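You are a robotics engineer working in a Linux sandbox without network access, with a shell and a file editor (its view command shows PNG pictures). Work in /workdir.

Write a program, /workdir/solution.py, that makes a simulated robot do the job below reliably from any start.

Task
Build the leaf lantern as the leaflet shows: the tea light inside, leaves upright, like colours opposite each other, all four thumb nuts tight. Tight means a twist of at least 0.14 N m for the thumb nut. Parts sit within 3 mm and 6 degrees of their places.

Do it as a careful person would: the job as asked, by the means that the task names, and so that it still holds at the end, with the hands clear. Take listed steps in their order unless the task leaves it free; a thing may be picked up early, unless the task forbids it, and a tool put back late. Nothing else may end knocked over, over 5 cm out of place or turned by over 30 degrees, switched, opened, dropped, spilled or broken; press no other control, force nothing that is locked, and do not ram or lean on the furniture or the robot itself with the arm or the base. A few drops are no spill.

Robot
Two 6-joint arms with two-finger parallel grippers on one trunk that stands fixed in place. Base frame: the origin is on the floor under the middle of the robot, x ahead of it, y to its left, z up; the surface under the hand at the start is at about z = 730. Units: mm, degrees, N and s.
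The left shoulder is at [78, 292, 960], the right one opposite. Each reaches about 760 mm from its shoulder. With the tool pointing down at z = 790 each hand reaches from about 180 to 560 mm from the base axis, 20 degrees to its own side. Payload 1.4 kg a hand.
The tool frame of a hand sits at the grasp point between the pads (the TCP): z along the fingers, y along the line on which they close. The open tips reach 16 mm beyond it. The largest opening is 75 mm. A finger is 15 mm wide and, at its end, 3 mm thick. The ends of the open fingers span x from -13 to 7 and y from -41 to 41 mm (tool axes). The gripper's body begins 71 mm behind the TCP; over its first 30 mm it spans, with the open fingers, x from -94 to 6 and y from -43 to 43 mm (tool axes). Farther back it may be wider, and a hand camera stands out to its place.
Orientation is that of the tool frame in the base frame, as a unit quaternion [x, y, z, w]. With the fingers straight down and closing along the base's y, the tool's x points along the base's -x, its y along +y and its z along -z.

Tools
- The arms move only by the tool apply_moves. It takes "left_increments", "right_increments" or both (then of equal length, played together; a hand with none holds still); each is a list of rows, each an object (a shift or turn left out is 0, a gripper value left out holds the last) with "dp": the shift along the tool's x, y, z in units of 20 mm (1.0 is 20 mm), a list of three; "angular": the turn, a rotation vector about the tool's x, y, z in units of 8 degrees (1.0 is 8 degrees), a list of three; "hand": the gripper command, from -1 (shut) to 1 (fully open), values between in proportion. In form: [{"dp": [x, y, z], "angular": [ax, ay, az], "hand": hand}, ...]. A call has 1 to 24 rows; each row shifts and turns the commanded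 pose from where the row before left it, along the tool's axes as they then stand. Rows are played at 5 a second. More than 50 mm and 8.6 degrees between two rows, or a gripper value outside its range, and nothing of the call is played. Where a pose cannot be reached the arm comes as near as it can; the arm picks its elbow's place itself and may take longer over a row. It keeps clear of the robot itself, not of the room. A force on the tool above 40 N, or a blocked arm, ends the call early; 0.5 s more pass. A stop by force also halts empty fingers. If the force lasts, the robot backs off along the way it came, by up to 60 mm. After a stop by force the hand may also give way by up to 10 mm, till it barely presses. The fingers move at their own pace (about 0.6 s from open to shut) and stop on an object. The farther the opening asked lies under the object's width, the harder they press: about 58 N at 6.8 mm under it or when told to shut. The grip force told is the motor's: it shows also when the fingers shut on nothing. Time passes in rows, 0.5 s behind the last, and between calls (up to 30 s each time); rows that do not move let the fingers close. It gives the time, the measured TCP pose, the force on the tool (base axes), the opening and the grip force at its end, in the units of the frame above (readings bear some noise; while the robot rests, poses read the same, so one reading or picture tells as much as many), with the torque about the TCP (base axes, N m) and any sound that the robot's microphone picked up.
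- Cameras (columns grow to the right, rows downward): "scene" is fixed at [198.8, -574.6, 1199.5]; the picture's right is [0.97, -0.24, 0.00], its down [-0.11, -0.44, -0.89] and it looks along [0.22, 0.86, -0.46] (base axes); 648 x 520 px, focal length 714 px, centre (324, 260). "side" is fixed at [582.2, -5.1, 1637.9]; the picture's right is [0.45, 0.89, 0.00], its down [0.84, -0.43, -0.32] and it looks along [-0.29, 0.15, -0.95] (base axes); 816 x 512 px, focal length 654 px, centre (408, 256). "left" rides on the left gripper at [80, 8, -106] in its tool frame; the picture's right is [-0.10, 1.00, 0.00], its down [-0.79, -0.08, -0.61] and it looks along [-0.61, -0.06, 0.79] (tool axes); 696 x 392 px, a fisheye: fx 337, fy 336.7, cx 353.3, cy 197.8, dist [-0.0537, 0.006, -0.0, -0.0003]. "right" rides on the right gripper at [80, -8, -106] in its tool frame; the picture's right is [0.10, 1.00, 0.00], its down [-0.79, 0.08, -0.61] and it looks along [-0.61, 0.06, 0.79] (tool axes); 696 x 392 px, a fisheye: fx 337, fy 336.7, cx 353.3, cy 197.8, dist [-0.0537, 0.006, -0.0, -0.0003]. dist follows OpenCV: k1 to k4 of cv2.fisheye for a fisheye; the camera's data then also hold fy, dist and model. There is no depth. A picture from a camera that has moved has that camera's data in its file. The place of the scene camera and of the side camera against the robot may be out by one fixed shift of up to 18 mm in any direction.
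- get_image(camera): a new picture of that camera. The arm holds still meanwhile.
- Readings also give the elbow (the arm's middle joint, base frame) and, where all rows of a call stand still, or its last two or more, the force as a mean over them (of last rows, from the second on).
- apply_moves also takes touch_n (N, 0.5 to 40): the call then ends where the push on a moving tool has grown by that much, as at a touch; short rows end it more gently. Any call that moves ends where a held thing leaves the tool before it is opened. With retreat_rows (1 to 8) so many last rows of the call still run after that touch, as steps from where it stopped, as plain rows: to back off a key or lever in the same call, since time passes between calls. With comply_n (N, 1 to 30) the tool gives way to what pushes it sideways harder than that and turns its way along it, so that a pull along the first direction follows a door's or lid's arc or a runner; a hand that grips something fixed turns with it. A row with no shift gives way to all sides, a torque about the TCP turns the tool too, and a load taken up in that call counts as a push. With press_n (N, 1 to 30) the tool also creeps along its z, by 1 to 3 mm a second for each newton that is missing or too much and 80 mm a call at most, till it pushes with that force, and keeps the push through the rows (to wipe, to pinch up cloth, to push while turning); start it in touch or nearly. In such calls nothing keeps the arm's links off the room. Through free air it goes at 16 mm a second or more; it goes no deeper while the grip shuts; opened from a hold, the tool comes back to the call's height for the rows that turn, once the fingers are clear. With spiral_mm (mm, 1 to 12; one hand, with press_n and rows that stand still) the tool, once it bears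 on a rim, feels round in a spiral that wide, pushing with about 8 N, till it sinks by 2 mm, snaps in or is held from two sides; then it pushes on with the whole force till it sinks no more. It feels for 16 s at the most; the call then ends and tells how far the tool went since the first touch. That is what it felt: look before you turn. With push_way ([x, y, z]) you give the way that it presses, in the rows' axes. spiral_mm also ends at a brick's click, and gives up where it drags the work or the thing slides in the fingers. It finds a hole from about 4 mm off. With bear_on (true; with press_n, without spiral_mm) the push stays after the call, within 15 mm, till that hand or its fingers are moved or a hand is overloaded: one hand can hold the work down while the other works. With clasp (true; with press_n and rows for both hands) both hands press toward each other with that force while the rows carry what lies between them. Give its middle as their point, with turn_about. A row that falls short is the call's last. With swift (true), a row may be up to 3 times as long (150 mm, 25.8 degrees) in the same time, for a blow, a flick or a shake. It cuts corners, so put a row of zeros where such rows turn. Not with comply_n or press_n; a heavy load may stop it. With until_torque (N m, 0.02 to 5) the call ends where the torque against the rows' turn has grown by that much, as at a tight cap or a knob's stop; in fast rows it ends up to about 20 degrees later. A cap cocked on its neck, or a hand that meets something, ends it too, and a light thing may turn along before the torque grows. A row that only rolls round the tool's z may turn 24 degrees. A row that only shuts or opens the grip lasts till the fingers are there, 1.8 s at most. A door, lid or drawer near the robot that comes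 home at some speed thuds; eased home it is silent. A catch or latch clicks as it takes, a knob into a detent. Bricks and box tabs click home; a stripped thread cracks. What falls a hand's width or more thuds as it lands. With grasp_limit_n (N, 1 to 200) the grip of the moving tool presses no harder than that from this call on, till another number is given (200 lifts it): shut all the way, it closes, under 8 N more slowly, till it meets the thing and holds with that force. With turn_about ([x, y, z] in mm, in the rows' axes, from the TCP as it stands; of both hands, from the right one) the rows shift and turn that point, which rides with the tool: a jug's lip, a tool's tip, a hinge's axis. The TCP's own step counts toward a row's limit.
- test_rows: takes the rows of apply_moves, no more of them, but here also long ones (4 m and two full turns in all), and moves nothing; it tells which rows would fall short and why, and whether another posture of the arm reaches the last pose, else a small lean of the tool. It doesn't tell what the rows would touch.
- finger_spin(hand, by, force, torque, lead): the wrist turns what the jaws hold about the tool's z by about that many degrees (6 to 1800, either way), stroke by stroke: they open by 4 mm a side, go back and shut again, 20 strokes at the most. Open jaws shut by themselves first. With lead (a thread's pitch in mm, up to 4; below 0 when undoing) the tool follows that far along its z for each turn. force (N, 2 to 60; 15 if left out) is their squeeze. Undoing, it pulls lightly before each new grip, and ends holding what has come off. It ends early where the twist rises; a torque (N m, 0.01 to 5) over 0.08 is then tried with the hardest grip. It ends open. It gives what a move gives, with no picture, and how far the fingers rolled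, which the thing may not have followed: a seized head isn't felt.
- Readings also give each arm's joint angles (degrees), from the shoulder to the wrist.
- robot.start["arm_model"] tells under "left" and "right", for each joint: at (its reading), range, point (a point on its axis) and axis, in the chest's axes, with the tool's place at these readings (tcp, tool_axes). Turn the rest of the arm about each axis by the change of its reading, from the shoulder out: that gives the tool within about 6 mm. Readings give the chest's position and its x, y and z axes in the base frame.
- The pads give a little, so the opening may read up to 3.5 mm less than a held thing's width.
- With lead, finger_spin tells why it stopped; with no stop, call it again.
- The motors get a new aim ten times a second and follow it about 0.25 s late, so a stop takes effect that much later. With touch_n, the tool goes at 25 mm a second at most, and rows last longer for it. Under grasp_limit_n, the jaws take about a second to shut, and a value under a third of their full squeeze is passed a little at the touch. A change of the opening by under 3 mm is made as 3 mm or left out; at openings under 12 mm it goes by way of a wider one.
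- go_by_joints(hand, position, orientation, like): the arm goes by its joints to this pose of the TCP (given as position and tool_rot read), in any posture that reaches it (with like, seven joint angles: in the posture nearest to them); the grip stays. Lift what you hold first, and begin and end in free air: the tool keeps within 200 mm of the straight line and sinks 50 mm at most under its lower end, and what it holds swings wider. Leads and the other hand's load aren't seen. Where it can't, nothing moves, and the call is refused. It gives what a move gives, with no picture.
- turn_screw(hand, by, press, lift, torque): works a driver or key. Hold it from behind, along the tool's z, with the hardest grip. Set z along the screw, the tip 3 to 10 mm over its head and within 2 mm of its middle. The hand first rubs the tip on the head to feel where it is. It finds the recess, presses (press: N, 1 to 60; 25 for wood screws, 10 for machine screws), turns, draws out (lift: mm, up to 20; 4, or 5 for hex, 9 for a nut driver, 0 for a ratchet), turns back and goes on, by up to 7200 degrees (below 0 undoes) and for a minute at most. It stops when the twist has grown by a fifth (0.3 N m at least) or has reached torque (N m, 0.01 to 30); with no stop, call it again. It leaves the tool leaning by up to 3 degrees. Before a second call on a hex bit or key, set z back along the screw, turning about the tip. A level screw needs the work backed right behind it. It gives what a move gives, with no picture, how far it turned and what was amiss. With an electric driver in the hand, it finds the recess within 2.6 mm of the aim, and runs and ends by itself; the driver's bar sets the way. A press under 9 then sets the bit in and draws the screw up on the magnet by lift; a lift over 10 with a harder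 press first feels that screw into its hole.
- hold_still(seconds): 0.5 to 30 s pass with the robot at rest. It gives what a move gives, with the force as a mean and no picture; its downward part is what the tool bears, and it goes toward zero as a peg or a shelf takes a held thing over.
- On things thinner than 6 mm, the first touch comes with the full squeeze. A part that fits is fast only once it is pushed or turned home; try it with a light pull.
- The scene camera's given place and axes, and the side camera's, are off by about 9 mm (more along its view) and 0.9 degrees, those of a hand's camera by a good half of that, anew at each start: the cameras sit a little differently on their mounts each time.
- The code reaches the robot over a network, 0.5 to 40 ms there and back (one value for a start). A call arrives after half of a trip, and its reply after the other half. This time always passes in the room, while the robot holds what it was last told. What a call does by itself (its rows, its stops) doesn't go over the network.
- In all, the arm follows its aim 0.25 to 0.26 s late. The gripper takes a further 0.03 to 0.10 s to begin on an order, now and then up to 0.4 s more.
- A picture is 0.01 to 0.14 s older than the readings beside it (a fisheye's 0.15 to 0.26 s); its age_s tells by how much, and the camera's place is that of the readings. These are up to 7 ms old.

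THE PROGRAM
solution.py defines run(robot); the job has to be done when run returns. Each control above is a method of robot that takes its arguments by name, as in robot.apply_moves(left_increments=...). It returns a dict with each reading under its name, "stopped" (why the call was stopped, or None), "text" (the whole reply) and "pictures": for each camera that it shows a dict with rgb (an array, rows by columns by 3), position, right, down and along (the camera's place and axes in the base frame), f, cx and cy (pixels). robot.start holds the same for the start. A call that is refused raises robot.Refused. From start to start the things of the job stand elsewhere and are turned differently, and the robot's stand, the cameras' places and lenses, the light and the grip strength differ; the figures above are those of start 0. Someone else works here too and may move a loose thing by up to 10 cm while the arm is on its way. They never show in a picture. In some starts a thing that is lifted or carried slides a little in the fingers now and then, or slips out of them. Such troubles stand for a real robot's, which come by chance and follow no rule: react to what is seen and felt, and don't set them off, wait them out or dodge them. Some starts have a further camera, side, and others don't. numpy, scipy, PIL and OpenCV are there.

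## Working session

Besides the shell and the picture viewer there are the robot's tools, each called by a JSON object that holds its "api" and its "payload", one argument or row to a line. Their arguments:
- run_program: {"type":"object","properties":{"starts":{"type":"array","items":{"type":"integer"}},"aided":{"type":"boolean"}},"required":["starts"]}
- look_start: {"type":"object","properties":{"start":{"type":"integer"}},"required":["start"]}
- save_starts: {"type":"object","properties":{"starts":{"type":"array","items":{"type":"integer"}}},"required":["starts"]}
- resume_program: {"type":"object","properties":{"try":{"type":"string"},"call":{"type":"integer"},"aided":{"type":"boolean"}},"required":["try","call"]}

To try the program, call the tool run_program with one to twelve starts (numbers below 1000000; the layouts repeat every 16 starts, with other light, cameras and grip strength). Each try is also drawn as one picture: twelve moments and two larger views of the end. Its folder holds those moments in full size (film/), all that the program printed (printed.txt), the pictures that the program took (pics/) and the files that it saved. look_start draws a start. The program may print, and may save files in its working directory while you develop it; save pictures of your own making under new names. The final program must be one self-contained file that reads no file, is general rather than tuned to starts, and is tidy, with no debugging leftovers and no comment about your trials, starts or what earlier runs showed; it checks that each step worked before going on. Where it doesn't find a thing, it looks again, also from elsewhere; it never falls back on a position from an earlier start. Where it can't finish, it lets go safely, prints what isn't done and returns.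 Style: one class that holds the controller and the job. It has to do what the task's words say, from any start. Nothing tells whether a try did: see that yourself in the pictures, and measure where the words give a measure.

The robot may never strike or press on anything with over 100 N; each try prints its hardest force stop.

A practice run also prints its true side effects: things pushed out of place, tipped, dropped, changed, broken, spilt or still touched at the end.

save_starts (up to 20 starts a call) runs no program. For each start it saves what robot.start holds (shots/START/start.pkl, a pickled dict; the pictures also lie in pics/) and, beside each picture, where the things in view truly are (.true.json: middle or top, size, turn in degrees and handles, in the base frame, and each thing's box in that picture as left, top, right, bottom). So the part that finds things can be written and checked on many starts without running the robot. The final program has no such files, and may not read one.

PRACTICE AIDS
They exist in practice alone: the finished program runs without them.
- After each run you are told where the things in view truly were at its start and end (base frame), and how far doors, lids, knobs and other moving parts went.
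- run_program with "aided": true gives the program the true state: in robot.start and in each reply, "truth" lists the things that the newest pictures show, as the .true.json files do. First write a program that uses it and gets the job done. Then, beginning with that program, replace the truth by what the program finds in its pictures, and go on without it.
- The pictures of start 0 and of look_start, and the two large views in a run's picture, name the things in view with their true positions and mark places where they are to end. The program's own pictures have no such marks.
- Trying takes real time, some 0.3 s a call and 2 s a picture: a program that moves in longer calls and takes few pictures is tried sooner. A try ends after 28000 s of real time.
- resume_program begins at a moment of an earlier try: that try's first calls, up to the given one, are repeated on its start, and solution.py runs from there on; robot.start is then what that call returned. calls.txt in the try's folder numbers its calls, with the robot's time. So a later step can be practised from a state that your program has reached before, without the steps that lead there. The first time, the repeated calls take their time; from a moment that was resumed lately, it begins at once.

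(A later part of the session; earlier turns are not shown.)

View /workdir/v/a.png

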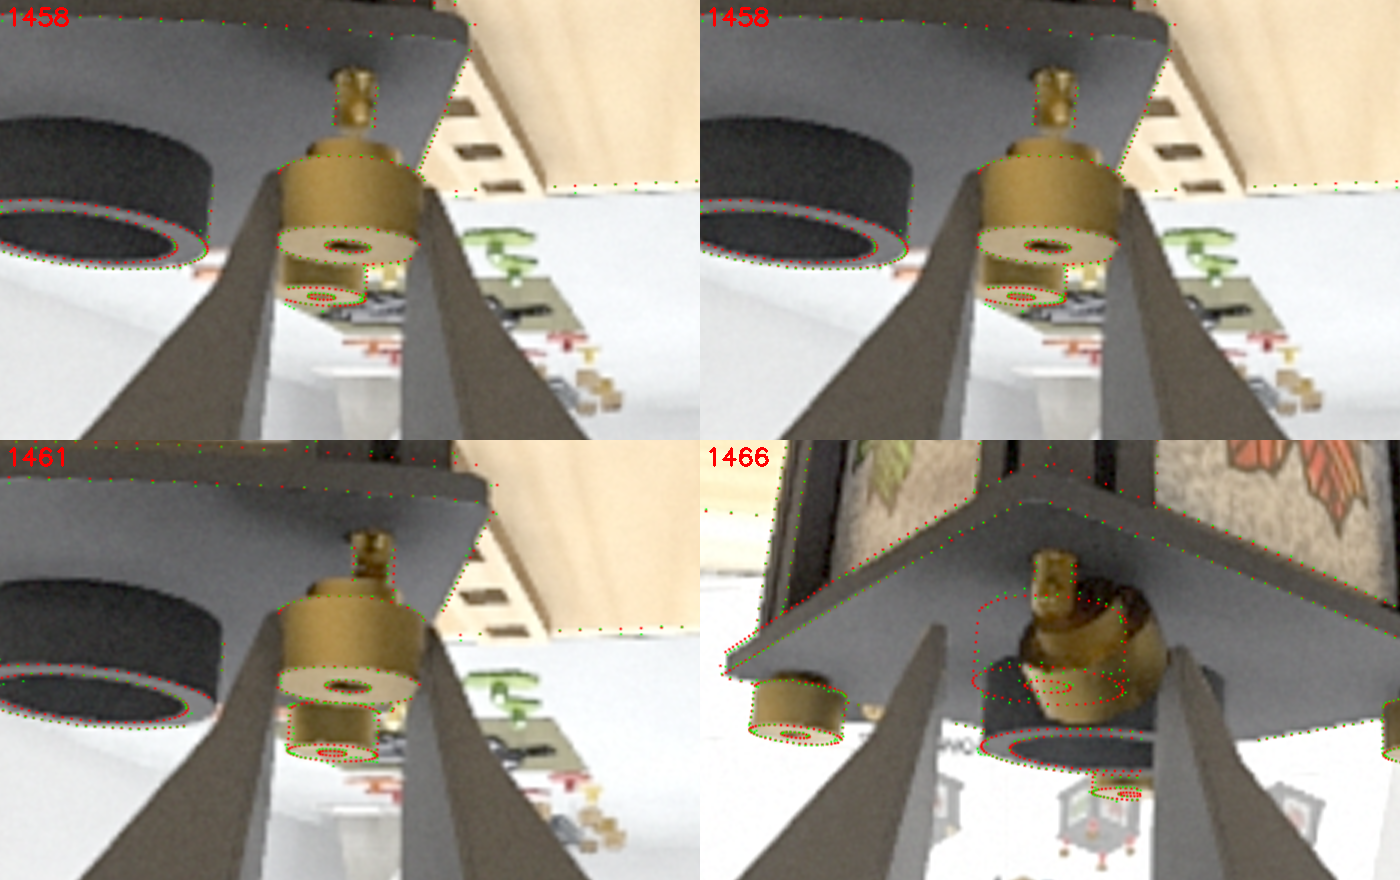

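```bash
cd /workdir; wc -c src/*; cat src/a_geometry.py src/b1_kit.py
```

```text
 8853 src/a_geometry.py
10511 src/b1_kit.py
 3369 src/b2_arm.py
13686 src/c_class.py
13150 src/d_vision.py
 9277 src/e_find.py
 5176 src/f_survey.py
11188 src/g_plan.py
12739 src/h_handle.py
 5553 src/i_nuts.py
 4739 src/j_job.py
   51 src/z_run.py
98292 total
"""Builds the leaf lantern with two arms, guided by the cameras on the hands.

All poses are 4 x 4 matrices in mm. The frame of the job is the robot's base frame with the
work board fixed in it; every look fits the outlines of the known parts to the pictures, which
gives the true pose of the hands and of the parts, whatever the arms' own readings say.
"""
from contextlib import suppress
from copy import copy
from functools import lru_cache
from types import SimpleNamespace

import cv2
import numpy as np
from scipy.linalg import block_diag
from scipy.spatial import ConvexHull, cKDTree
from scipy.spatial.transform import Rotation

HANDS = ("left", "right")
OTHER = {"left": "right", "right": "left"}
SIDE = {"left": 1, "right": -1}
X, Y, Z = np.eye(3)


# ---------------------------------------------------------------------------- poses

def turn(vector):
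    """Rotation matrix of a rotation vector in degrees."""
    return cv2.Rodrigues(np.radians(np.asarray(vector, float)))[0]


def turn_of(matrix):
    """Rotation vector, in degrees, of a rotation matrix or a pose."""
    return Rotation.from_matrix(matrix[:3, :3]).as_rotvec(degrees=True)


def pose(position=(0, 0, 0), rotation=np.eye(3)):
    result = np.eye(4)
    result[:3, :3], result[:3, 3] = rotation, position
    return result


def upright(position, yaw=0.0):
    return pose(position, turn(Z * yaw))


def pointing(position, yaw=0.0, tilt=0.0, roll=0.0):
    """Tool pose: fingers down, tilted toward the heading yaw and rolled about that heading."""
    return pose(position, turn(Z * yaw) @ turn(X * roll) @ turn(-Y * tilt) @ np.diag([-1.0, 1, -1]))


def inverse(frame):
    return pose(-frame[:3, :3].T @ frame[:3, 3], frame[:3, :3].T)


def place(frame, points):
    return np.asarray(points, float) @ frame[:3, :3].T + frame[:3, 3]


def shifted(frame, shift):
    return pose(frame[:3, 3] + shift, frame[:3, :3])


def nudged(frame, twist):
    """The frame shifted and turned along its own axes."""
    return frame @ pose(twist[:3], turn(twist[3:]))


def twist_between(start, end):
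    step = inverse(start) @ end
    return np.r_[step[:3, 3], turn_of(step)]


def between(start, end, share):
    return nudged(start, share * twist_between(start, end))


def carried_spread(frame, doubt):
    """Covariance of a pose whose doubt is given along and about the axes of a frame fixed in it."""
    rotation, lever = frame[:3, :3], np.cross(frame[:3, 3], np.radians(frame[:3, :3].T)).T
    effect = np.block([[rotation, lever], [np.zeros((3, 3)), rotation]])
    return effect @ np.diag(np.square(doubt)) @ effect.T


def yaw_of(frame):
    return np.degrees(np.arctan2(frame[1, 0], frame[0, 0]))


def lean_of(frame):
    return np.degrees(np.arccos(np.clip(frame[2, 2], -1, 1)))


def wrap(angle, period=360.0):
    return (angle + period / 2) % period - period / 2


def length(vectors):
    return np.linalg.norm(vectors, axis=-1)


def unit(vectors):
    return vectors / (length(vectors)[..., None] + 1e-12)


def circle(count):
    angles = (np.arange(count) + 0.5) * 2 * np.pi / count
    return np.stack([np.cos(angles), np.sin(angles), 0 * angles], 1)


# ---------------------------------------------------------------------------- lenses

def project(lens, points):
    """Pixels of points given in a camera's frame."""
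    x, y, z = np.moveaxis(points, -1, 0)
    if lens.get("model") != "fisheye":
        z = np.maximum(z, 1e-6)
        return np.stack([lens["f"] * x / z + lens["cx"], lens["f"] * y / z + lens["cy"]], -1)
    radius = np.hypot(x, y) + 1e-9
    angle = np.minimum(np.arctan2(radius, z), 1.6)
    scale = angle * np.polyval([*lens["dist"][::-1], 1], angle ** 2) / radius
    return np.stack([lens["f"] * scale * x + lens["cx"], lens["fy"] * scale * y + lens["cy"]], -1)


def camera_pose(picture):
    axes = np.array([picture["right"], picture["down"], picture["along"]]).T
    return pose(picture["position"], Rotation.from_matrix(axes).as_matrix())


# ---------------------------------------------------------------------------- shapes
# A shape is a list of pieces. An edge sample is a row of point, tangent and the normals of the
# two faces that meet there; a barrel is a round wall, whose outline depends on the viewpoint; a
# solid is a convex lump that hides what lies behind it.

def edge(start, end, face, other_face, step=3.0):
    start, end = np.array(start, float), np.array(end, float)
    count = max(1, int(length(end - start) / step))
    points = start + (np.arange(count)[:, None] + 1) / (count + 1) * (end - start)
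    return [("edge", np.hstack([points, np.tile(np.r_[unit(end - start), face, other_face], (count, 1))]))]


def rim(corners, height, facing=1, step=3.0):
    """Edges of a level polygon: anticlockwise round a lump, clockwise round a hollow."""
    pieces = []
    for a, b in zip(corners, np.roll(corners, -1, 0)):
        a, b = np.r_[a, height], np.r_[b, height]
        pieces += edge(a, b, unit(np.cross(b - a, Z)), facing * Z, step)
    return pieces


def rectangle(half_x, half_y, x=0.0, y=0.0):
    return np.array([[-1, -1], [1, -1], [1, 1], [-1, 1]]) * [half_x, half_y] + [x, y]


def uprights(corners, low, high, step=3.0):
    pieces = []
    for before, here, after in zip(np.roll(corners, 1, 0), corners, np.roll(corners, -1, 0)):
        faces = [unit(np.cross(np.r_[side, 0], Z)) for side in (here - before, after - here)]
        pieces += edge(np.r_[here, low], np.r_[here, high], *faces, step)
    return pieces


def solid(points):
    points = np.array(points, float)
    planes = np.unique(ConvexHull(points).equations.round(6), axis=0)
    middle = (points.min(0) + points.max(0)) / 2
    return [("solid", SimpleNamespace(points=points, planes=planes, middle=middle, radius=length(points - middle).max()))]


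def lump(corners, low, high):
    return solid([[*corner, z] for corner in corners for z in (low, high)])


def block(corners, low, high, step=3.0):
    return rim(corners, high, 1, step) + rim(corners, low, -1, step) + uprights(corners, low, high, step) + lump(corners, low, high)


def ring(radius, height, facing=1, outward=1, x=0.0, y=0.0, step=2.0):
    out = circle(max(8, int(2 * np.pi * radius / step)))
    return [("edge", np.hstack([radius * out + [x, y, height], np.cross(Z, out), outward * out, 0 * out + facing * Z]))]


def barrel(radius, low, high, x=0.0, y=0.0, step=3.0):
    count = max(2, int((high - low) / step))
    heights = low + (high - low) * (np.arange(count) + 1) / (count + 1)
    return [("barrel", np.array([[x, y, z, radius] for z in heights]))] + lump(radius * circle(12)[:, :2] + [x, y], low, high)


def drum(radius, low, high, step=2.0):
    return ring(radius, high, 1, step=step) + ring(radius, low, -1, step=step) + barrel(radius, low, high, step=step)


def shape(pieces, dark=False):
    def of(kind):
        return [piece for name, piece in pieces if name == kind]
    return SimpleNamespace(edges=np.vstack(of("edge") + [np.zeros((0, 12))]), barrels=np.vstack(of("barrel") + [np.zeros((0, 4))]),
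                           solids=of("solid"), dark=dark)


def outline(form, eye):
    """Points, tangents and outward directions (zero on a crease) of the edges that face the eye, and which are dark inside."""
    points, tangents, one, two = np.split(form.edges, 4, 1)
    sight = unit(eye - points)
    first, second = (sight * one).sum(1), (sight * two).sum(1)
    seen = np.maximum(first, second) > 0.03
    outward = (one + two) * (np.minimum(first, second) < 0)[:, None]
    axis, radius = form.barrels[:, :3], form.barrels[:, 3:]
    toward = (eye - axis) * [1, 1, 0]
    cosine = np.minimum(radius / (length(toward)[:, None] + 1e-9), 1)
    walls = [unit(toward) * cosine + side * np.cross(Z, unit(toward)) * np.sqrt(1 - cosine ** 2) for side in (1, -1)]
    return (np.vstack([points[seen], *(axis + radius * wall for wall in walls)]), np.vstack([tangents[seen], np.tile(Z, (2 * len(axis), 1))]),
            np.vstack([outward[seen], *walls]), np.repeat([form.dark, False], [seen.sum(), 2 * len(axis)]))


def hidden(form, eye, points, margin):
    """Which points the shape, grown by the margin, hides from the eye (all in its own frame)."""
    result = np.zeros(len(points), bool)
    rays = points - eye
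    squares = (rays ** 2).sum(1)
    for body in form.solids:
        share = np.clip(rays @ (body.middle - eye) / squares, 0, 1)
        near = np.nonzero(length(eye + share[:, None] * rays - body.middle) < body.radius + 2 * abs(margin))[0]
        if len(near):
            slope = rays[near] @ body.planes[:, :3].T
            slope[np.abs(slope) < 1e-9] = 1e-9
            crossing = (margin - body.planes @ np.r_[eye, 1]) / slope
            enter = np.where(slope < 0, crossing, 0).max(1)
            result[near] |= enter < np.minimum(np.where(slope > 0, crossing, 1).min(1), 1)
    return result


# ---------------------------------------------------------------------------- the kit
# Each part has its origin in the middle of its foot. The board's is in the middle of its top.

BOARD_TOP = 739.0                           # about; in the robot's frame
BOARD, TABLE = np.array([175.0, 360.0]), -9.0  # half the board's size, and the height of the table under it
MAT = np.array([55.0, 0.0, 1.0])            # middle of the mat's top on the board
BASE_TOP, SEAT, ROD_TIP = 15.0, 11.0, 126.0  # heights on the base: its top, its hollows, the rods' tips
CORNERS = rectangle(50, 50)                 # the rods
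POST_HEIGHT, PANE_HEIGHT, NUT_HEIGHT, DOME_PLUG = 100.0, 98.0, 14.1, 10.0
ROOF_PLATE, ROOF_HEIGHT, COLLAR = 5.7, 21.8, 26.0
ROOF_SEAT = SEAT + POST_HEIGHT
NUT_DOWN = ROOF_SEAT + ROOF_PLATE
NUT_LEAD_IN, NUT_GRIP, PITCH = 3.4, 4.0, 1.0  # how far a nut slips on unturned, how high the fingertips hold it, its thread
CELL = 1.5                                  # grid on which things are searched for
PAD = np.array([0.0, 0.0, 7.0])             # middle of the pads in the tool frame


def board_shape():
    return shape(rim(rectangle(95, 95, *MAT[:2]), MAT[2], step=4) + rim(rectangle(*BOARD), 0, step=12))


def room_shape():
    """The racks, and the leaflet that leans back behind the board."""
    pieces = lump(rectangle(18, 108, -50, 232.5), 0, 12)
    for y in (-265, -205):
        pieces += lump(rectangle(83, 6, 62.5, y), 0, 21)
    for step in range(12):
        pieces += lump(rectangle(80, 360, 280 + 13 * step), TABLE, 25 * step + 15)
    return shape(pieces)


def base_shape():
    pieces = block(rectangle(66, 66), 0, BASE_TOP)
    for x, y in CORNERS:
        pieces += barrel(3, BASE_TOP, ROD_TIP - 10, x, y, step=4) + barrel(3, ROD_TIP - 10, ROD_TIP - 1, x, y, step=1.5)
    return shape(pieces, dark=True)


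def post_shape():
    quarter = np.array([[-10, -10], [-2.2, -10], [-2.2, -6], [2.2, -6], [2.2, -10]])
    section = np.vstack([quarter @ turn(Z * angle)[:2, :2].T for angle in (0, 90, 180, 270)])
    square = rectangle(10, 10)
    return shape(rim(section, POST_HEIGHT, 1, 2) + rim(section, 0, -1, 2) + uprights(square, 0, POST_HEIGHT)
                 + lump(square, 0, POST_HEIGHT), dark=True)


def pane_shape():
    return shape(block(rectangle(43, 1.5), 0, PANE_HEIGHT), dark=True)


def roof_shape():
    pieces = block(rectangle(66, 66), 0, ROOF_PLATE) + barrel(COLLAR, ROOF_PLATE, ROOF_HEIGHT)
    pieces += ring(19.9, ROOF_HEIGHT, outward=-1) + ring(COLLAR, ROOF_HEIGHT)
    return shape(pieces, dark=True)


def nut_shape():
    return shape(drum(10.8, 4, NUT_HEIGHT, 1.5) + ring(3.3, NUT_HEIGHT, outward=-1, step=1) + lump(6 * circle(8)[:, :2], 0, 4))


def light_shape():
    return shape(drum(18.3, 0, 16) + lump(3.5 * circle(6)[:, :2], 16, 33))


def dome_shape():
    cap = np.vstack([29 * circle(16) + (DOME_PLUG + 1) * Z, 8 * circle(16) + 21.5 * Z])
    return shape(ring(29, DOME_PLUG + 1) + ring(5.5, 36.7, step=1) + barrel(6, 22, 36, step=1.5) + solid(cap)
                 + lump(18 * circle(12)[:, :2], 0, DOME_PLUG))


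def platform_shape():
    """The front of the robot, in its own frame."""
    pieces = lump(rectangle(155, 410), BOARD_TOP, 863)
    for side in (-1, 1):
        pieces += lump(65 * circle(12)[:, :2] + [60, 300 * side], 868, 1030)
    return shape(pieces)


def gripper_shape(opening):
    """The outlines of the fingers as the hand's own camera sees them, and the bulk of the hand."""
    pieces = []
    for side in (-1, 1):
        def at(x, y, z):
            return np.array([x, side * (opening / 2 + y), z])
        tip, knuckle, root = at(7, 2.89, 16), at(7.1, 7.65, -11.7), at(7.05, 21.95, -46.1)
        pieces += edge(tip, knuckle, X, side * Y, 1.5) + edge(knuckle, root, X, side * Y, 1.5)
        pieces += edge(at(-19, 0.15, -1), at(-48, 2.05, -33), -side * Y, -X + Z, 1.5)
        pieces += edge(at(7, 1.3, 16), at(7, 2.5, 16), X, Z)
        pieces += solid([tip, knuckle, at(7, 0, 16), at(-8, 0, 16), at(-8, 3, 16), at(7, 0, -11.7), at(-29, 1, -11.7), at(-29, 6, -11.7)])
        pieces += solid([knuckle, at(7, 0, -11.7), at(-29, 1, -11.7), at(-29, 6, -11.7), *(at(x, y, -51) for x in (-70, 7) for y in (3, 24))])
        pieces += solid([at(x, y, z) for x in (-94, 7) for y in (3, 25) for z in (-50, -71)])
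    pieces += lump(rectangle(50, 44, -44), -101, -68) + lump(36 * circle(8)[:, :2] + [-44, 0], -260, -101)
    pieces += lump(rectangle(38, 12, 30), -132, -108)
    return shape(pieces, dark=True)


def skin(form, spacing=6.0):
    """Points that cover the solids of a shape."""
    points = []
    for body in form.solids:
        for a, b, c in body.points[ConvexHull(body.points).simplices]:
            count = int(max(length(b - a), length(c - a), length(c - b)) / spacing) + 1
            shares = np.array([(i, j) for i in range(count + 1) for j in range(count + 1 - i)]) / count
            points.append(a + shares @ [b - a, c - a])
    points = np.vstack(points)
    return points[np.unique((points / (0.6 * spacing)).round(), axis=0, return_index=True)[1]]


@lru_cache(maxsize=None)
def gripper_skin(opening):
    return skin(shape([("solid", body) for body in gripper_shape(opening).solids] + lump(rectangle(17, 24, 82), -126, -90)))


def grip(height, tilt, yaw=0.0, roll=0.0):
    """Tool pose in a part's frame with the middle of the pads at that height."""
    return pointing(height * Z, yaw, tilt, roll) @ pose(-PAD)


def grip_above(height, tilt, yaw=0.0):
    """The same, with the lowest corner of the fingers at that height."""
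    return grip(height + 9 * np.cos(np.radians(tilt)) + 7.5 * abs(np.sin(np.radians(tilt))), tilt, yaw)


def squared(tool):
    """The grip that this one turns into once the part is free to lie flat against the pads."""
    pads = tool @ pose(PAD)
    return pose(pads[:3, 3], turn(np.degrees(np.cross(pads[:3, 1], unit(pads[:3, 1] * [1, 1, 0])))) @ pads[:3, :3]) @ pose(-PAD)


def centred(tool, square):
    """The same for a grip as it was seen, with the part's axis midway between the pads and, if it is square, a face flat on them."""
    pads = tool @ pose(PAD)
    across = unit(pads[:3, 1] * [1, 1, 0]).round(0 if square else 9)
    return pose(pads[:3, 3] - (pads[:3, 3] @ across) * across, turn(np.degrees(np.cross(pads[:3, 1], across))) @ pads[:3, :3]) @ pose(-PAD)


def stance(top, height, symmetry, frame=np.eye(4)):
    """A way for a part to rest: the level outline that it then shows, at that height, and its frame."""
    edges = shape(top).edges
    return SimpleNamespace(edges=edges, height=height, frame=frame, radius=length(edges[:, :2]).max(),
                           yaws=list(np.arange(0, symmetry, 2.5)) or [0.0])


def kind(form, title, width, opening, release, rise, lift, symmetry, grips, stances):
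    """What the robot needs to know about a kind of part.

    width is what the jaws read on it, opening what they need to go round it and release to leave it; they come down to it from
    rise mm above; lift frees it from where it stands; it looks the same after a turn of symmetry degrees; grips are pairs of a
    cost and a tool pose in its frame."""
    return SimpleNamespace(form=form, skin=skin(form), title=title, width=width, opening=opening, release=release, rise=rise, lift=lift,
                           turns=[upright([0, 0, 0], yaw) for yaw in range(0, 360, symmetry)], grips=grips, stances=stances)


def seat(frame, entry=0.0, hover=25.0, parent="base", sweep=0):
    """A place for a part. From entry mm above, it is guided; it comes down from hover mm above; there it is turned by sweep degrees."""
    return SimpleNamespace(frame=frame, entry=entry, hover=hover, parent=parent, sweep=sweep)


TILTS = (0, 10, 20, 30, 40, -15, -30)
PLATE = rim(rectangle(66, 66), 0, step=CELL)
COLLAR_GRIPS = [(abs(t - 20) / 5, grip_above(ROOF_PLATE + 2.5, t, yaw)) for t in TILTS[:5] for yaw in range(0, 360, 15)]
KINDS = {
    "base": kind(base_shape(), "base", 5, 24, 22, 55, 0, 360,
                 [(abs(t - 20) / 5, pose([*corner, 0]) @ grip(90, t, np.degrees(np.arctan2(*-corner[::-1])) + yaw))
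                  for t in TILTS[:5] for corner in CORNERS for yaw in range(-75, 76, 25)], [stance(PLATE, BASE_TOP, 90)]),
    "lantern": kind(base_shape(), "lantern", 50.5, 70, 66, 35, 8, 360, [(cost, pose(ROOF_SEAT * Z) @ tool) for cost, tool in COLLAR_GRIPS],
                    [stance(PLATE, ROOF_SEAT + ROOF_PLATE, 90)]),
    "light": kind(light_shape(), "tea light", 35.5, 52, 41, 45, 45, 15, [(abs(t - 10) / 5, grip_above(5, t)) for t in (*TILTS, 25, 35)],
                  [stance(ring(18.3, 0, step=1), 16, 0)]),
    "post": kind(post_shape(), "post", 19.3, 35, 30, 48, 45, 90,
                 [(abs(t - 20) / 5 + (h - 70) / 5, grip(h, t)) for t in range(0, 51, 5) for h in (70, 84)],
                 [stance(rim(rectangle(10, 10), 0, step=1), POST_HEIGHT, 90)]),
    "pane": kind(pane_shape(), "pane", 2.1, 22, 14, 32, 36, 180,
                 [(abs(t - 15) / 5, grip(86, t)) for t in range(0, 51, 5)]
                 + [(abs(t - 15) / 5 + 4 + abs(roll), grip(90, t, 0, roll)) for t in (5, 15, 25) for roll in range(-19, 20, 2)], []),
    "roof": kind(roof_shape(), "roof", 50.5, 70, 64, 45, 45, 90, [entry for k, entry in enumerate(COLLAR_GRIPS) if k % 24 < 6],
                 [stance(PLATE, ROOF_PLATE, 90)]),
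    "nut": kind(nut_shape(), "thumb nut", 20, 35, 32, 45, 45, 15, [(abs(t - 10) / 5, grip_above(NUT_GRIP, t)) for t in TILTS],
                [stance(ring(10.8, 0, step=1), NUT_HEIGHT, 0)]),
    "dome": kind(dome_shape(), "dome", 11, 28, 24, 45, 45, 15, [(abs(t - 15) / 5, grip_above(24, t)) for t in TILTS],
                 [stance(ring(29, 0, step=1), DOME_PLUG + 1, 0)]),
}
POSTS, PANES, NUTS = ([f"{name}{k}" for k in range(4)] for name in ("post", "pane", "nut"))
LIGHT_SEAT = seat(pose(12 * Z), 3, 120)
POST_SEATS = [seat(pose([*CORNERS[k], SEAT]), ROD_TIP - SEAT, 125) for k in (1, 2, 0, 3)]
PANE_SEATS = [seat(upright([x, y, SEAT], 90 * (y == 0)), POST_HEIGHT, 110) for x, y in ((50, 0), (0, 50), (0, -50), (-50, 0))]
NUT_SEATS = [seat(pose([*CORNERS[k], ROD_TIP - NUT_LEAD_IN]), NUT_LEAD_IN, 18, sweep=60) for k in (1, 3, 2, 0)]
PIN_SPOTS = [turn(Z * yaw) @ [53, along, NUT_DOWN] for yaw in (0, 90, 180, 270) for along in (-20, 0, 20)]
RACK_SLOTS = [seat(upright([-5 + 45 * k, -235, 0], 90), 21, 32, None) for k in range(4)]
ROOF_PLACE = seat(pose(ROOF_SEAT * Z), ROD_TIP - ROOF_SEAT, 25)
DOME_SEAT = seat(pose((ROOF_SEAT + ROOF_HEIGHT - DOME_PLUG) * Z), DOME_PLUG, 22)
```

```bash
cd /workdir; cat src/b2_arm.py src/c_class.py
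```

```text
# ---------------------------------------------------------------------------- the arms

SHOULDER = np.array([60.1, 300.0, 959.9])
SHOULDER_OFFSET, UPPER_ARM, FOREARM, WRIST_LINK, ELBOW_BEND = 20.0, 264.0, 252.2, 74.0, 13.76
WRIST = np.array([-44.0, 0.0, -166.3])      # in the tool frame
JOINT_LOW, JOINT_HIGH = np.array([-140, -85, 5, -85, 8, -108]), np.array([140, 112, 170, 86, 172, 108])


def joints_of(hand, tool):
    """Joint angles for a tool pose in the robot's frame, and about how many mm it is from a limit."""
    wrist = place(tool, WRIST) - SHOULDER * [1, SIDE[hand], 1]
    heading = np.degrees(np.arctan2(wrist[1], wrist[0]))
    axes = turn(-Z * heading) @ tool[:3, :3]
    pitch = np.arctan2(-axes[2, 2], axes[0, 2])
    out = np.hypot(*wrist[:2]) - SHOULDER_OFFSET - WRIST_LINK * np.cos(pitch)
    up = wrist[2] + WRIST_LINK * np.sin(pitch)
    span = np.hypot(out, up)
    elbow = np.arccos(np.clip((span ** 2 - UPPER_ARM ** 2 - FOREARM ** 2) / (2 * UPPER_ARM * FOREARM), -1, 1))
    lift = np.arctan2(out, up) - np.arctan2(FOREARM * np.sin(elbow), UPPER_ARM + FOREARM * np.cos(elbow))
    back = -np.array([np.sin(pitch), 0, np.cos(pitch)]) @ axes
    lift, elbow, pitch, swing, roll = np.degrees([lift, elbow, pitch, np.arcsin(axes[1, 2]), np.arctan2(-back[1], back[0])])
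    elbow += ELBOW_BEND
    angles = np.array([heading, lift, elbow, pitch + 90 - lift - elbow, 90 - swing, roll])
    return angles, min(UPPER_ARM + FOREARM - span, 4 * np.minimum(angles - JOINT_LOW, JOINT_HIGH - angles).min())


def tool_of(hand, angles):
    """Tool pose in the robot's frame for these joint angles."""
    heading, lift, elbow, bend, swing, roll = angles
    slopes = np.radians([lift, lift + elbow - ELBOW_BEND, lift + elbow + bend])
    links = np.array([UPPER_ARM, FOREARM, WRIST_LINK])
    wrist = turn(Z * heading) @ [SHOULDER_OFFSET + links @ np.sin(slopes), 0, links @ np.cos(slopes)]
    axes = turn(Z * heading) @ turn(Y * (lift + elbow + bend)) @ turn(X * (swing - 90)) @ turn(Z * roll)
    return pose(SHOULDER * [1, SIDE[hand], 1] + wrist - axes @ WRIST, axes)


def arm_balls(hand, tool, opening):
    """Centres and radii of balls that cover an arm, in the robot's frame."""
    heading, lift, elbow, bend = joints_of(hand, tool)[0][:4]
    slopes = np.radians([lift, lift + elbow - ELBOW_BEND, lift + elbow + bend])
    links = np.c_[np.sin(slopes), 0 * slopes, np.cos(slopes)] * np.c_[[UPPER_ARM, FOREARM, WRIST_LINK]]
    steps = np.cumsum(np.repeat(links / np.c_[[6, 6, 2]], [6, 6, 2], 0), 0) + SHOULDER_OFFSET * X
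    centres = place(upright(SHOULDER * [1, SIDE[hand], 1], heading), steps)
    own = np.array([[x, side * y, z, radius] for side in (-1, 1) for x, y, z, radius in (
        (-3, opening / 2, 0, 19), (-15, opening / 2 + 5, -38, 30), (-60, opening / 2 + 5, -55, 30), (-15, 22, -85, 38), (-70, 22, -85, 38),
        (-44, 0, -130, 45), (30, 0, -120, 20), (82, 6, -108, 32))])
    return np.vstack([np.c_[centres, np.full(len(centres), 55)], np.c_[place(tool, own[:, :3]), own[:, 3]]])


def meets_robot(tool, opening):
    """Whether a hand at this pose, in the robot's frame, would come nearer to the trunk or a shoulder than the arms allow."""
    x, y, z = place(tool, gripper_skin(round(opening))).T
    return ((x < 169) & (z < 877) | (np.hypot(x - SHOULDER[0], np.abs(y) - SHOULDER[1]) < 75) & (z < 1030)).any()


# An arm is off by: fixed offsets of its joints, their play and sag at the present posture, the
# place of the robot against the board, and the place of the fingers on the wrist.
ARM_DOUBT = np.array([0.3, 0.5, 0.5, 2.5, 2.0, 3.0, 0.12, 0.04, 0.07, 0.13, 0.13, 0.1,
                      25, 25, 4, 0.5, 0.7, 4, 0.8, 0.8, 0.8, 0.2, 0.2, 0.2])
PLAY_RANGE = np.array([0.5, 25, 25, 25, 25, 25])     # joint travel over which the play is forgotten
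LOOK_DOUBT = np.array([0.2, 0.2, 0.2, 0.04, 0.04, 0.04])
IN_GRIP = np.array([0.6, 0.3, 0.6, 0.4, 1.5, 0.6])   # how a thing can move between the pads
SEATED = np.array([0.4, 0.4, 0.4, 0.3, 0.3, 0.8])    # how a part can move in its seat
ON_ROD = np.array([0.1, 0.1, 0.4, 0.05, 0.05, 0.01])  # how a nut can move on its rod
FLAT = np.array([1.0, 1.0, 0.02, 0.01, 0.01, 1.0])   # how a thing that lies flat can move
TIPPED = np.array([1.0, 1.0, 0.3, 0.3, 0.3, 1.0])    # and one that lies across an edge
FULL_SQUEEZE = 200
TIGHT = 0.25                                # twist for the nuts in N m, with a margin for the friction in the joints
FREE_TURNS = 5.5                            # turns that a nut surely runs before it meets the roof
TRIES = 8

# Poses of the left hand, as position, heading and tilt in the robot's frame; the right one mirrors them.
REST = ((290, 420, 970), 0, 0)
VANTAGES = (((400, 280, 940), 0, 5), ((420, 100, 940), 0, 10), ((350, 30, 940), 5, 8), ((310, 150, 950), -10, 12),
            ((260, 150, 950), -90, -10), ((440, 180, 940), -75, 10), ((420, 360, 950), -80, 0),
            ((270, 330, 950), -90, -10), ((250, 20, 945), -80, 0), ((340, 110, 930), -35, 20), ((300, 150, 950), 70, 0), ((300, 330, 950), 0, -5))


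def mirrored(hand, position, yaw, tilt):
    return pointing(np.multiply(position, [1, SIDE[hand], 1]), SIDE[hand] * yaw, tilt)


class LanternBuilder:
    """The controller of both arms, and the job."""

    class Trouble(Exception):
        """A step did not work."""

    def __init__(self, robot):
        self.robot, self.reply = robot, robot.start
        self.parts, self.arms, self.missing = {}, {}, {}
        self.site, self.red = pose(MAT), set()
        self.twists, self.turned, self.barred = {}, {}, []
        for hand in HANDS:
            reading = self.reading(hand)
            self.arms[hand] = SimpleNamespace(
                aim=reading, angles=joints_of(hand, reading)[0], opening=None, offsets=np.zeros(6), play=np.zeros(6),
                stand=np.eye(4), tool=np.eye(4), spread=np.diag(ARM_DOUBT ** 2), mount=None, load=None, held_width=0.0, release=0.0,
                watching=False)
            self.add(hand, None, reading)
        self.note(robot.start)

    # ------------------------------------------------------------------------ where the hands truly are

    def reading(self, hand):
        return pose(self.reply[hand + "_position"], Rotation.from_quat(self.reply[hand + "_tool_rot"]).as_matrix())

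    def width(self, hand):
        return self.reply[hand + "_grip_width"]

    def true_pose(self, hand, reading, change=np.zeros(24)):
        """Where the tool is, over the board, when it reads like this."""
        arm = self.arms[hand]
        angles = joints_of(hand, reading)[0]
        bent = inverse(tool_of(hand, angles)) @ tool_of(hand, angles + arm.offsets + arm.play + change[:6] + change[6:12])
        return nudged(np.eye(4), change[12:18]) @ arm.stand @ reading @ bent @ nudged(arm.tool, change[18:])

    def reading_for(self, hand, goal, rounds=3):
        reading = inverse(self.arms[hand].stand) @ goal
        for _ in range(rounds):
            reading = reading @ inverse(self.true_pose(hand, reading)) @ goal
        return reading

    def sensitivity(self, hand):
        reading = self.reading(hand)
        here = self.true_pose(hand, reading)
        return np.array([twist_between(here, self.true_pose(hand, reading, 0.01 * change)) for change in np.eye(24)]).T / 0.01

    def expected(self, hand):
        effect = self.sensitivity(hand)
        return self.true_pose(hand, self.reading(hand)), effect @ self.arms[hand].spread @ effect.T + np.diag(LOOK_DOUBT ** 2)

    def learn(self, hand, mean, spread):
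        """Kalman update of the arm's errors with the pose that a look has given the hand."""
        arm, seen = self.arms[hand], self.parts[hand]
        gain = arm.spread @ self.sensitivity(hand).T @ np.linalg.inv(spread)
        change = gain @ twist_between(mean, seen.local)
        arm.spread = arm.spread - gain @ (spread - seen.spread) @ gain.T
        arm.offsets, arm.play = arm.offsets + change[:6], arm.play + change[6:12]
        arm.stand, arm.tool = nudged(np.eye(4), change[12:18]) @ arm.stand, nudged(arm.tool, change[18:])

    def note(self, reply):
        """Takes in the readings of a reply."""
        self.reply = reply
        for hand, arm in self.arms.items():
            angles = joints_of(hand, self.reading(hand))[0]
            kept = np.ones(24)
            kept[6:12] = np.exp(-np.maximum(np.abs(angles - arm.angles) - 0.05, 0) / PLAY_RANGE)
            arm.angles, arm.play = angles, arm.play * kept[6:12]
            arm.spread = arm.spread * np.outer(kept, kept) + np.diag((1 - kept ** 2) * ARM_DOUBT ** 2)
            self.parts[hand].local = self.true_pose(hand, self.reading(hand))
            if arm.opening is None or abs(arm.opening - self.width(hand)) > 0.4:
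                arm.opening = self.width(hand)
                self.parts[hand].form = gripper_shape(arm.opening)

    # ------------------------------------------------------------------------ moving

    def run_rows(self, hand, aims, opening=None, rest=1, pace=35.0, swing=8.0, **options):
        """Leads the commanded pose through these poses."""
        arm = self.arms[hand]
        steps, last = [], arm.aim
        for aim in aims:
            twist = twist_between(last, aim)
            count = int(max(length(twist[:3]) / pace, length(twist[3:]) / swing)) + 1
            steps += [between(last, aim, (k + 1) / count) for k in range(count)]
            last = aim
        steps += [last] * rest
        while steps:
            batch, steps = steps[:24], steps[24:]
            twists = [twist_between(a, b) for a, b in zip([arm.aim] + batch, batch)]
            rows = [{"dp": (twist[:3] / 20).round(6).tolist(), "angular": (twist[3:] / 8).round(6).tolist()} for twist in twists]
            if opening is not None:
                rows[0]["hand"] = float(np.clip(opening / 37.5 - 1, -1, 1))
            self.note(self.robot.apply_moves(**{hand + "_increments": rows}, **options))
            cut_short = self.reply["stopped"] or any("out of reach" in key for key in self.reply)
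            arm.aim = self.reading(hand) if cut_short else batch[-1]
            self.check_load(hand)
            if cut_short:
                self.bar(hand, self.true_pose(hand, last), f"did not get there: {self.reply['stopped'] or 'out of reach'}")

    def bar(self, hand, goal, reason):
        """Gives up on a pose; later plans keep away from it."""
        self.barred.append((hand, goal))
        raise self.Trouble(f"the {hand} hand {reason}")

    def check_load(self, hand):
        name = self.arms[hand].load
        if name and (self.width(hand) < self.arms[hand].held_width - 1.4 or "left the tool" in (self.reply["stopped"] or "")):
            self.arms[hand].load = None
            self.lose(name, "slipped out of the fingers")

    def go(self, hand, goal, **options):
        self.run_rows(hand, [self.reading_for(hand, goal)], **options)

    def set_opening(self, hand, opening, **options):
        self.run_rows(hand, [], opening, **options)

    def correct(self, hand, goal, gain=1.0, **options):
        """A short move from where the hand truly is, which keeps the lead of the command over the tool."""
        here = self.where(hand)
        if length((goal - here)[:2, 3]) > 65:
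            raise self.Trouble(f"the {hand} hand is far from its work")
        step = inverse(self.reading_for(hand, here)) @ self.reading_for(hand, between(here, goal, gain))
        self.run_rows(hand, [self.arms[hand].aim @ step], **options)

    # ------------------------------------------------------------------------ keeping clear

    def skyline(self, margin, without=(), floor=TABLE, extra=()):
        """Height of what stands around, grown sideways by the margin, as a function of points."""
        bodies = [np.c_[rectangle(*BOARD), np.zeros(4)], np.c_[rectangle(95, 95, *MAT[:2]), np.ones(4)], *extra]
        for name, part in self.parts.items():
            if not set(self.chain(name)) & {*HANDS, *without}:
                bodies += [place(self.where(name), body.points) for body in part.form.solids]
        heights, corner = np.full((901, 1301), TABLE, np.float32), np.array([500, 650])
        for points in sorted(bodies, key=lambda points: points[:, 2].max()):
            cv2.fillConvexPoly(heights, cv2.convexHull((16 * (points[:, :2] + corner)[:, ::-1]).astype(np.int32)), points[:, 2].max(), shift=4)
        heights = np.maximum(cv2.dilate(heights, cv2.getStructuringElement(cv2.MORPH_ELLIPSE, (2 * margin + 1,) * 2)), floor)

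        def height(points):
            cells = np.clip((points[..., :2] + corner + 0.5).astype(int), 0, [900, 1300])
            return heights[cells[..., 0], cells[..., 1]]
        return height

    def bulk(self, hand, opening):
        """Points all over the hand and its load, in the tool frame."""
        loads = [place(inverse(self.where(hand)) @ self.where(name), part.kind.skin)
                 for name, part in self.parts.items() if hand in list(self.chain(name))[1:]]
        return np.vstack([gripper_skin(round(opening)), *loads])

    @staticmethod
    def headroom(bulk, goals, skyline):
        return min((points[:, 2] - skyline(points)).min() for points in (place(goal, bulk) for goal in goals))

    def reach(self, hand, goals):
        """About how many mm the hardest of these poses lies within the arm's reach."""
        return min(joints_of(hand, self.reading_for(hand, goal, 1))[1] for goal in goals)

    def gaps(self, hand, goals, others, openings=(75, 75)):
        """Distances between the arms, with this hand at each of the goals and the other one at each of the others."""
        mine = np.array([self.balls(hand, goal, openings[0]) for goal in goals])[:, None, :, None]
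        theirs = np.array([self.balls(OTHER[hand], goal, openings[1]) for goal in others])[:, None]
        return np.array([(length(balls[..., :3] - theirs[..., :3]) - balls[..., 3] - theirs[..., 3]).min((1, 2)) for balls in mine])

    def balls(self, hand, goal, opening):
        balls = arm_balls(hand, self.reading_for(hand, goal, 1), opening)
        balls[:, :3] = place(self.arms[hand].stand, balls[:, :3])
        return np.vstack([balls, np.r_[place(goal, 25 * Z), 85]]) if self.arms[hand].load else balls

    def park(self, hand):
        rest = mirrored(hand, *REST)
        if length(twist_between(rest, self.arms[hand].aim)) > 20:
            self.travel(hand, self.true_pose(hand, rest), clearance=-np.inf)

    def make_room(self, hand, goals, opening=75, clearance=28):
        if self.gaps(hand, goals, [self.where(OTHER[hand])], (opening, self.width(OTHER[hand]))).min() < clearance:
            self.park(OTHER[hand])

    def travel(self, hand, goal, opening=None, clearance=28):
        """Takes the hand from one pose in free air to another, on an arc over whatever is in between.

        The other hand gives way first, if it would be passed with less than that clearance."""
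        if length(twist_between(goal, self.where(hand))) < 12 and (opening is None or abs(opening - self.width(hand)) < 2):
            return
        aim, self.arms[hand].watching = self.reading_for(hand, goal), False
        start, end = joints_of(hand, self.arms[hand].aim)[0], joints_of(hand, aim)[0]
        span = self.width(hand) if opening is None else opening
        bulk, tight, wide = self.bulk(hand, span), self.skyline(1), self.skyline(10, floor=28)
        shares = np.linspace(0, 1, 41)[1:, None]
        best = (np.inf, None)
        for rise, ramp, draw in [(0, 1, 0)] + [(rise, ramp, draw) for rise in (6, 12, 20, 30) for ramp in (0.4, 0.15) for draw in (0, 0.7)]:
            if rise >= best[0]:
                break
            arch = np.minimum(np.minimum(shares, 1 - shares) / ramp, 1)
            onward = shares if rise == 0 else np.clip((shares - 0.3 * ramp) / (1 - 0.6 * ramp), 0, 1)
            path = start + onward * (end - start) + arch * rise * np.array([0, -1, draw * 0.5, draw * 0.5, 0, 0])
            path = [tool_of(hand, angles) for angles in np.clip(path, JOINT_LOW, JOINT_HIGH)]
            points = np.array([place(self.true_pose(hand, step), bulk) for step in path])
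            cost = rise + 2 * np.clip(12 - (points[..., 2] - wide(points)).min(1), 0, 25).sum()
            if cost < best[0] and (points[..., 2] > tight(points)).all() and not any(meets_robot(step, span) for step in path[2:]):
                best = (cost, path)
        if best[1] is None:
            raise self.Trouble(f"there is no free way for the {hand} hand")
        self.make_room(hand, [self.true_pose(hand, step) for step in best[1][3::2]], span, clearance)
        aims, last = [], self.arms[hand].aim
        for step, following in zip(best[1], best[1][1:]):
            twist = twist_between(last, following)
            if length(twist[:3]) > 30 or length(twist[3:]) > 7.5:
                aims.append(step)
                last = step
        self.run_rows(hand, aims + [aim], opening)
        if length(twist_between(aim, self.reading(hand))[:3]) > 7:
            self.arms[hand].aim = self.reading(hand)
```

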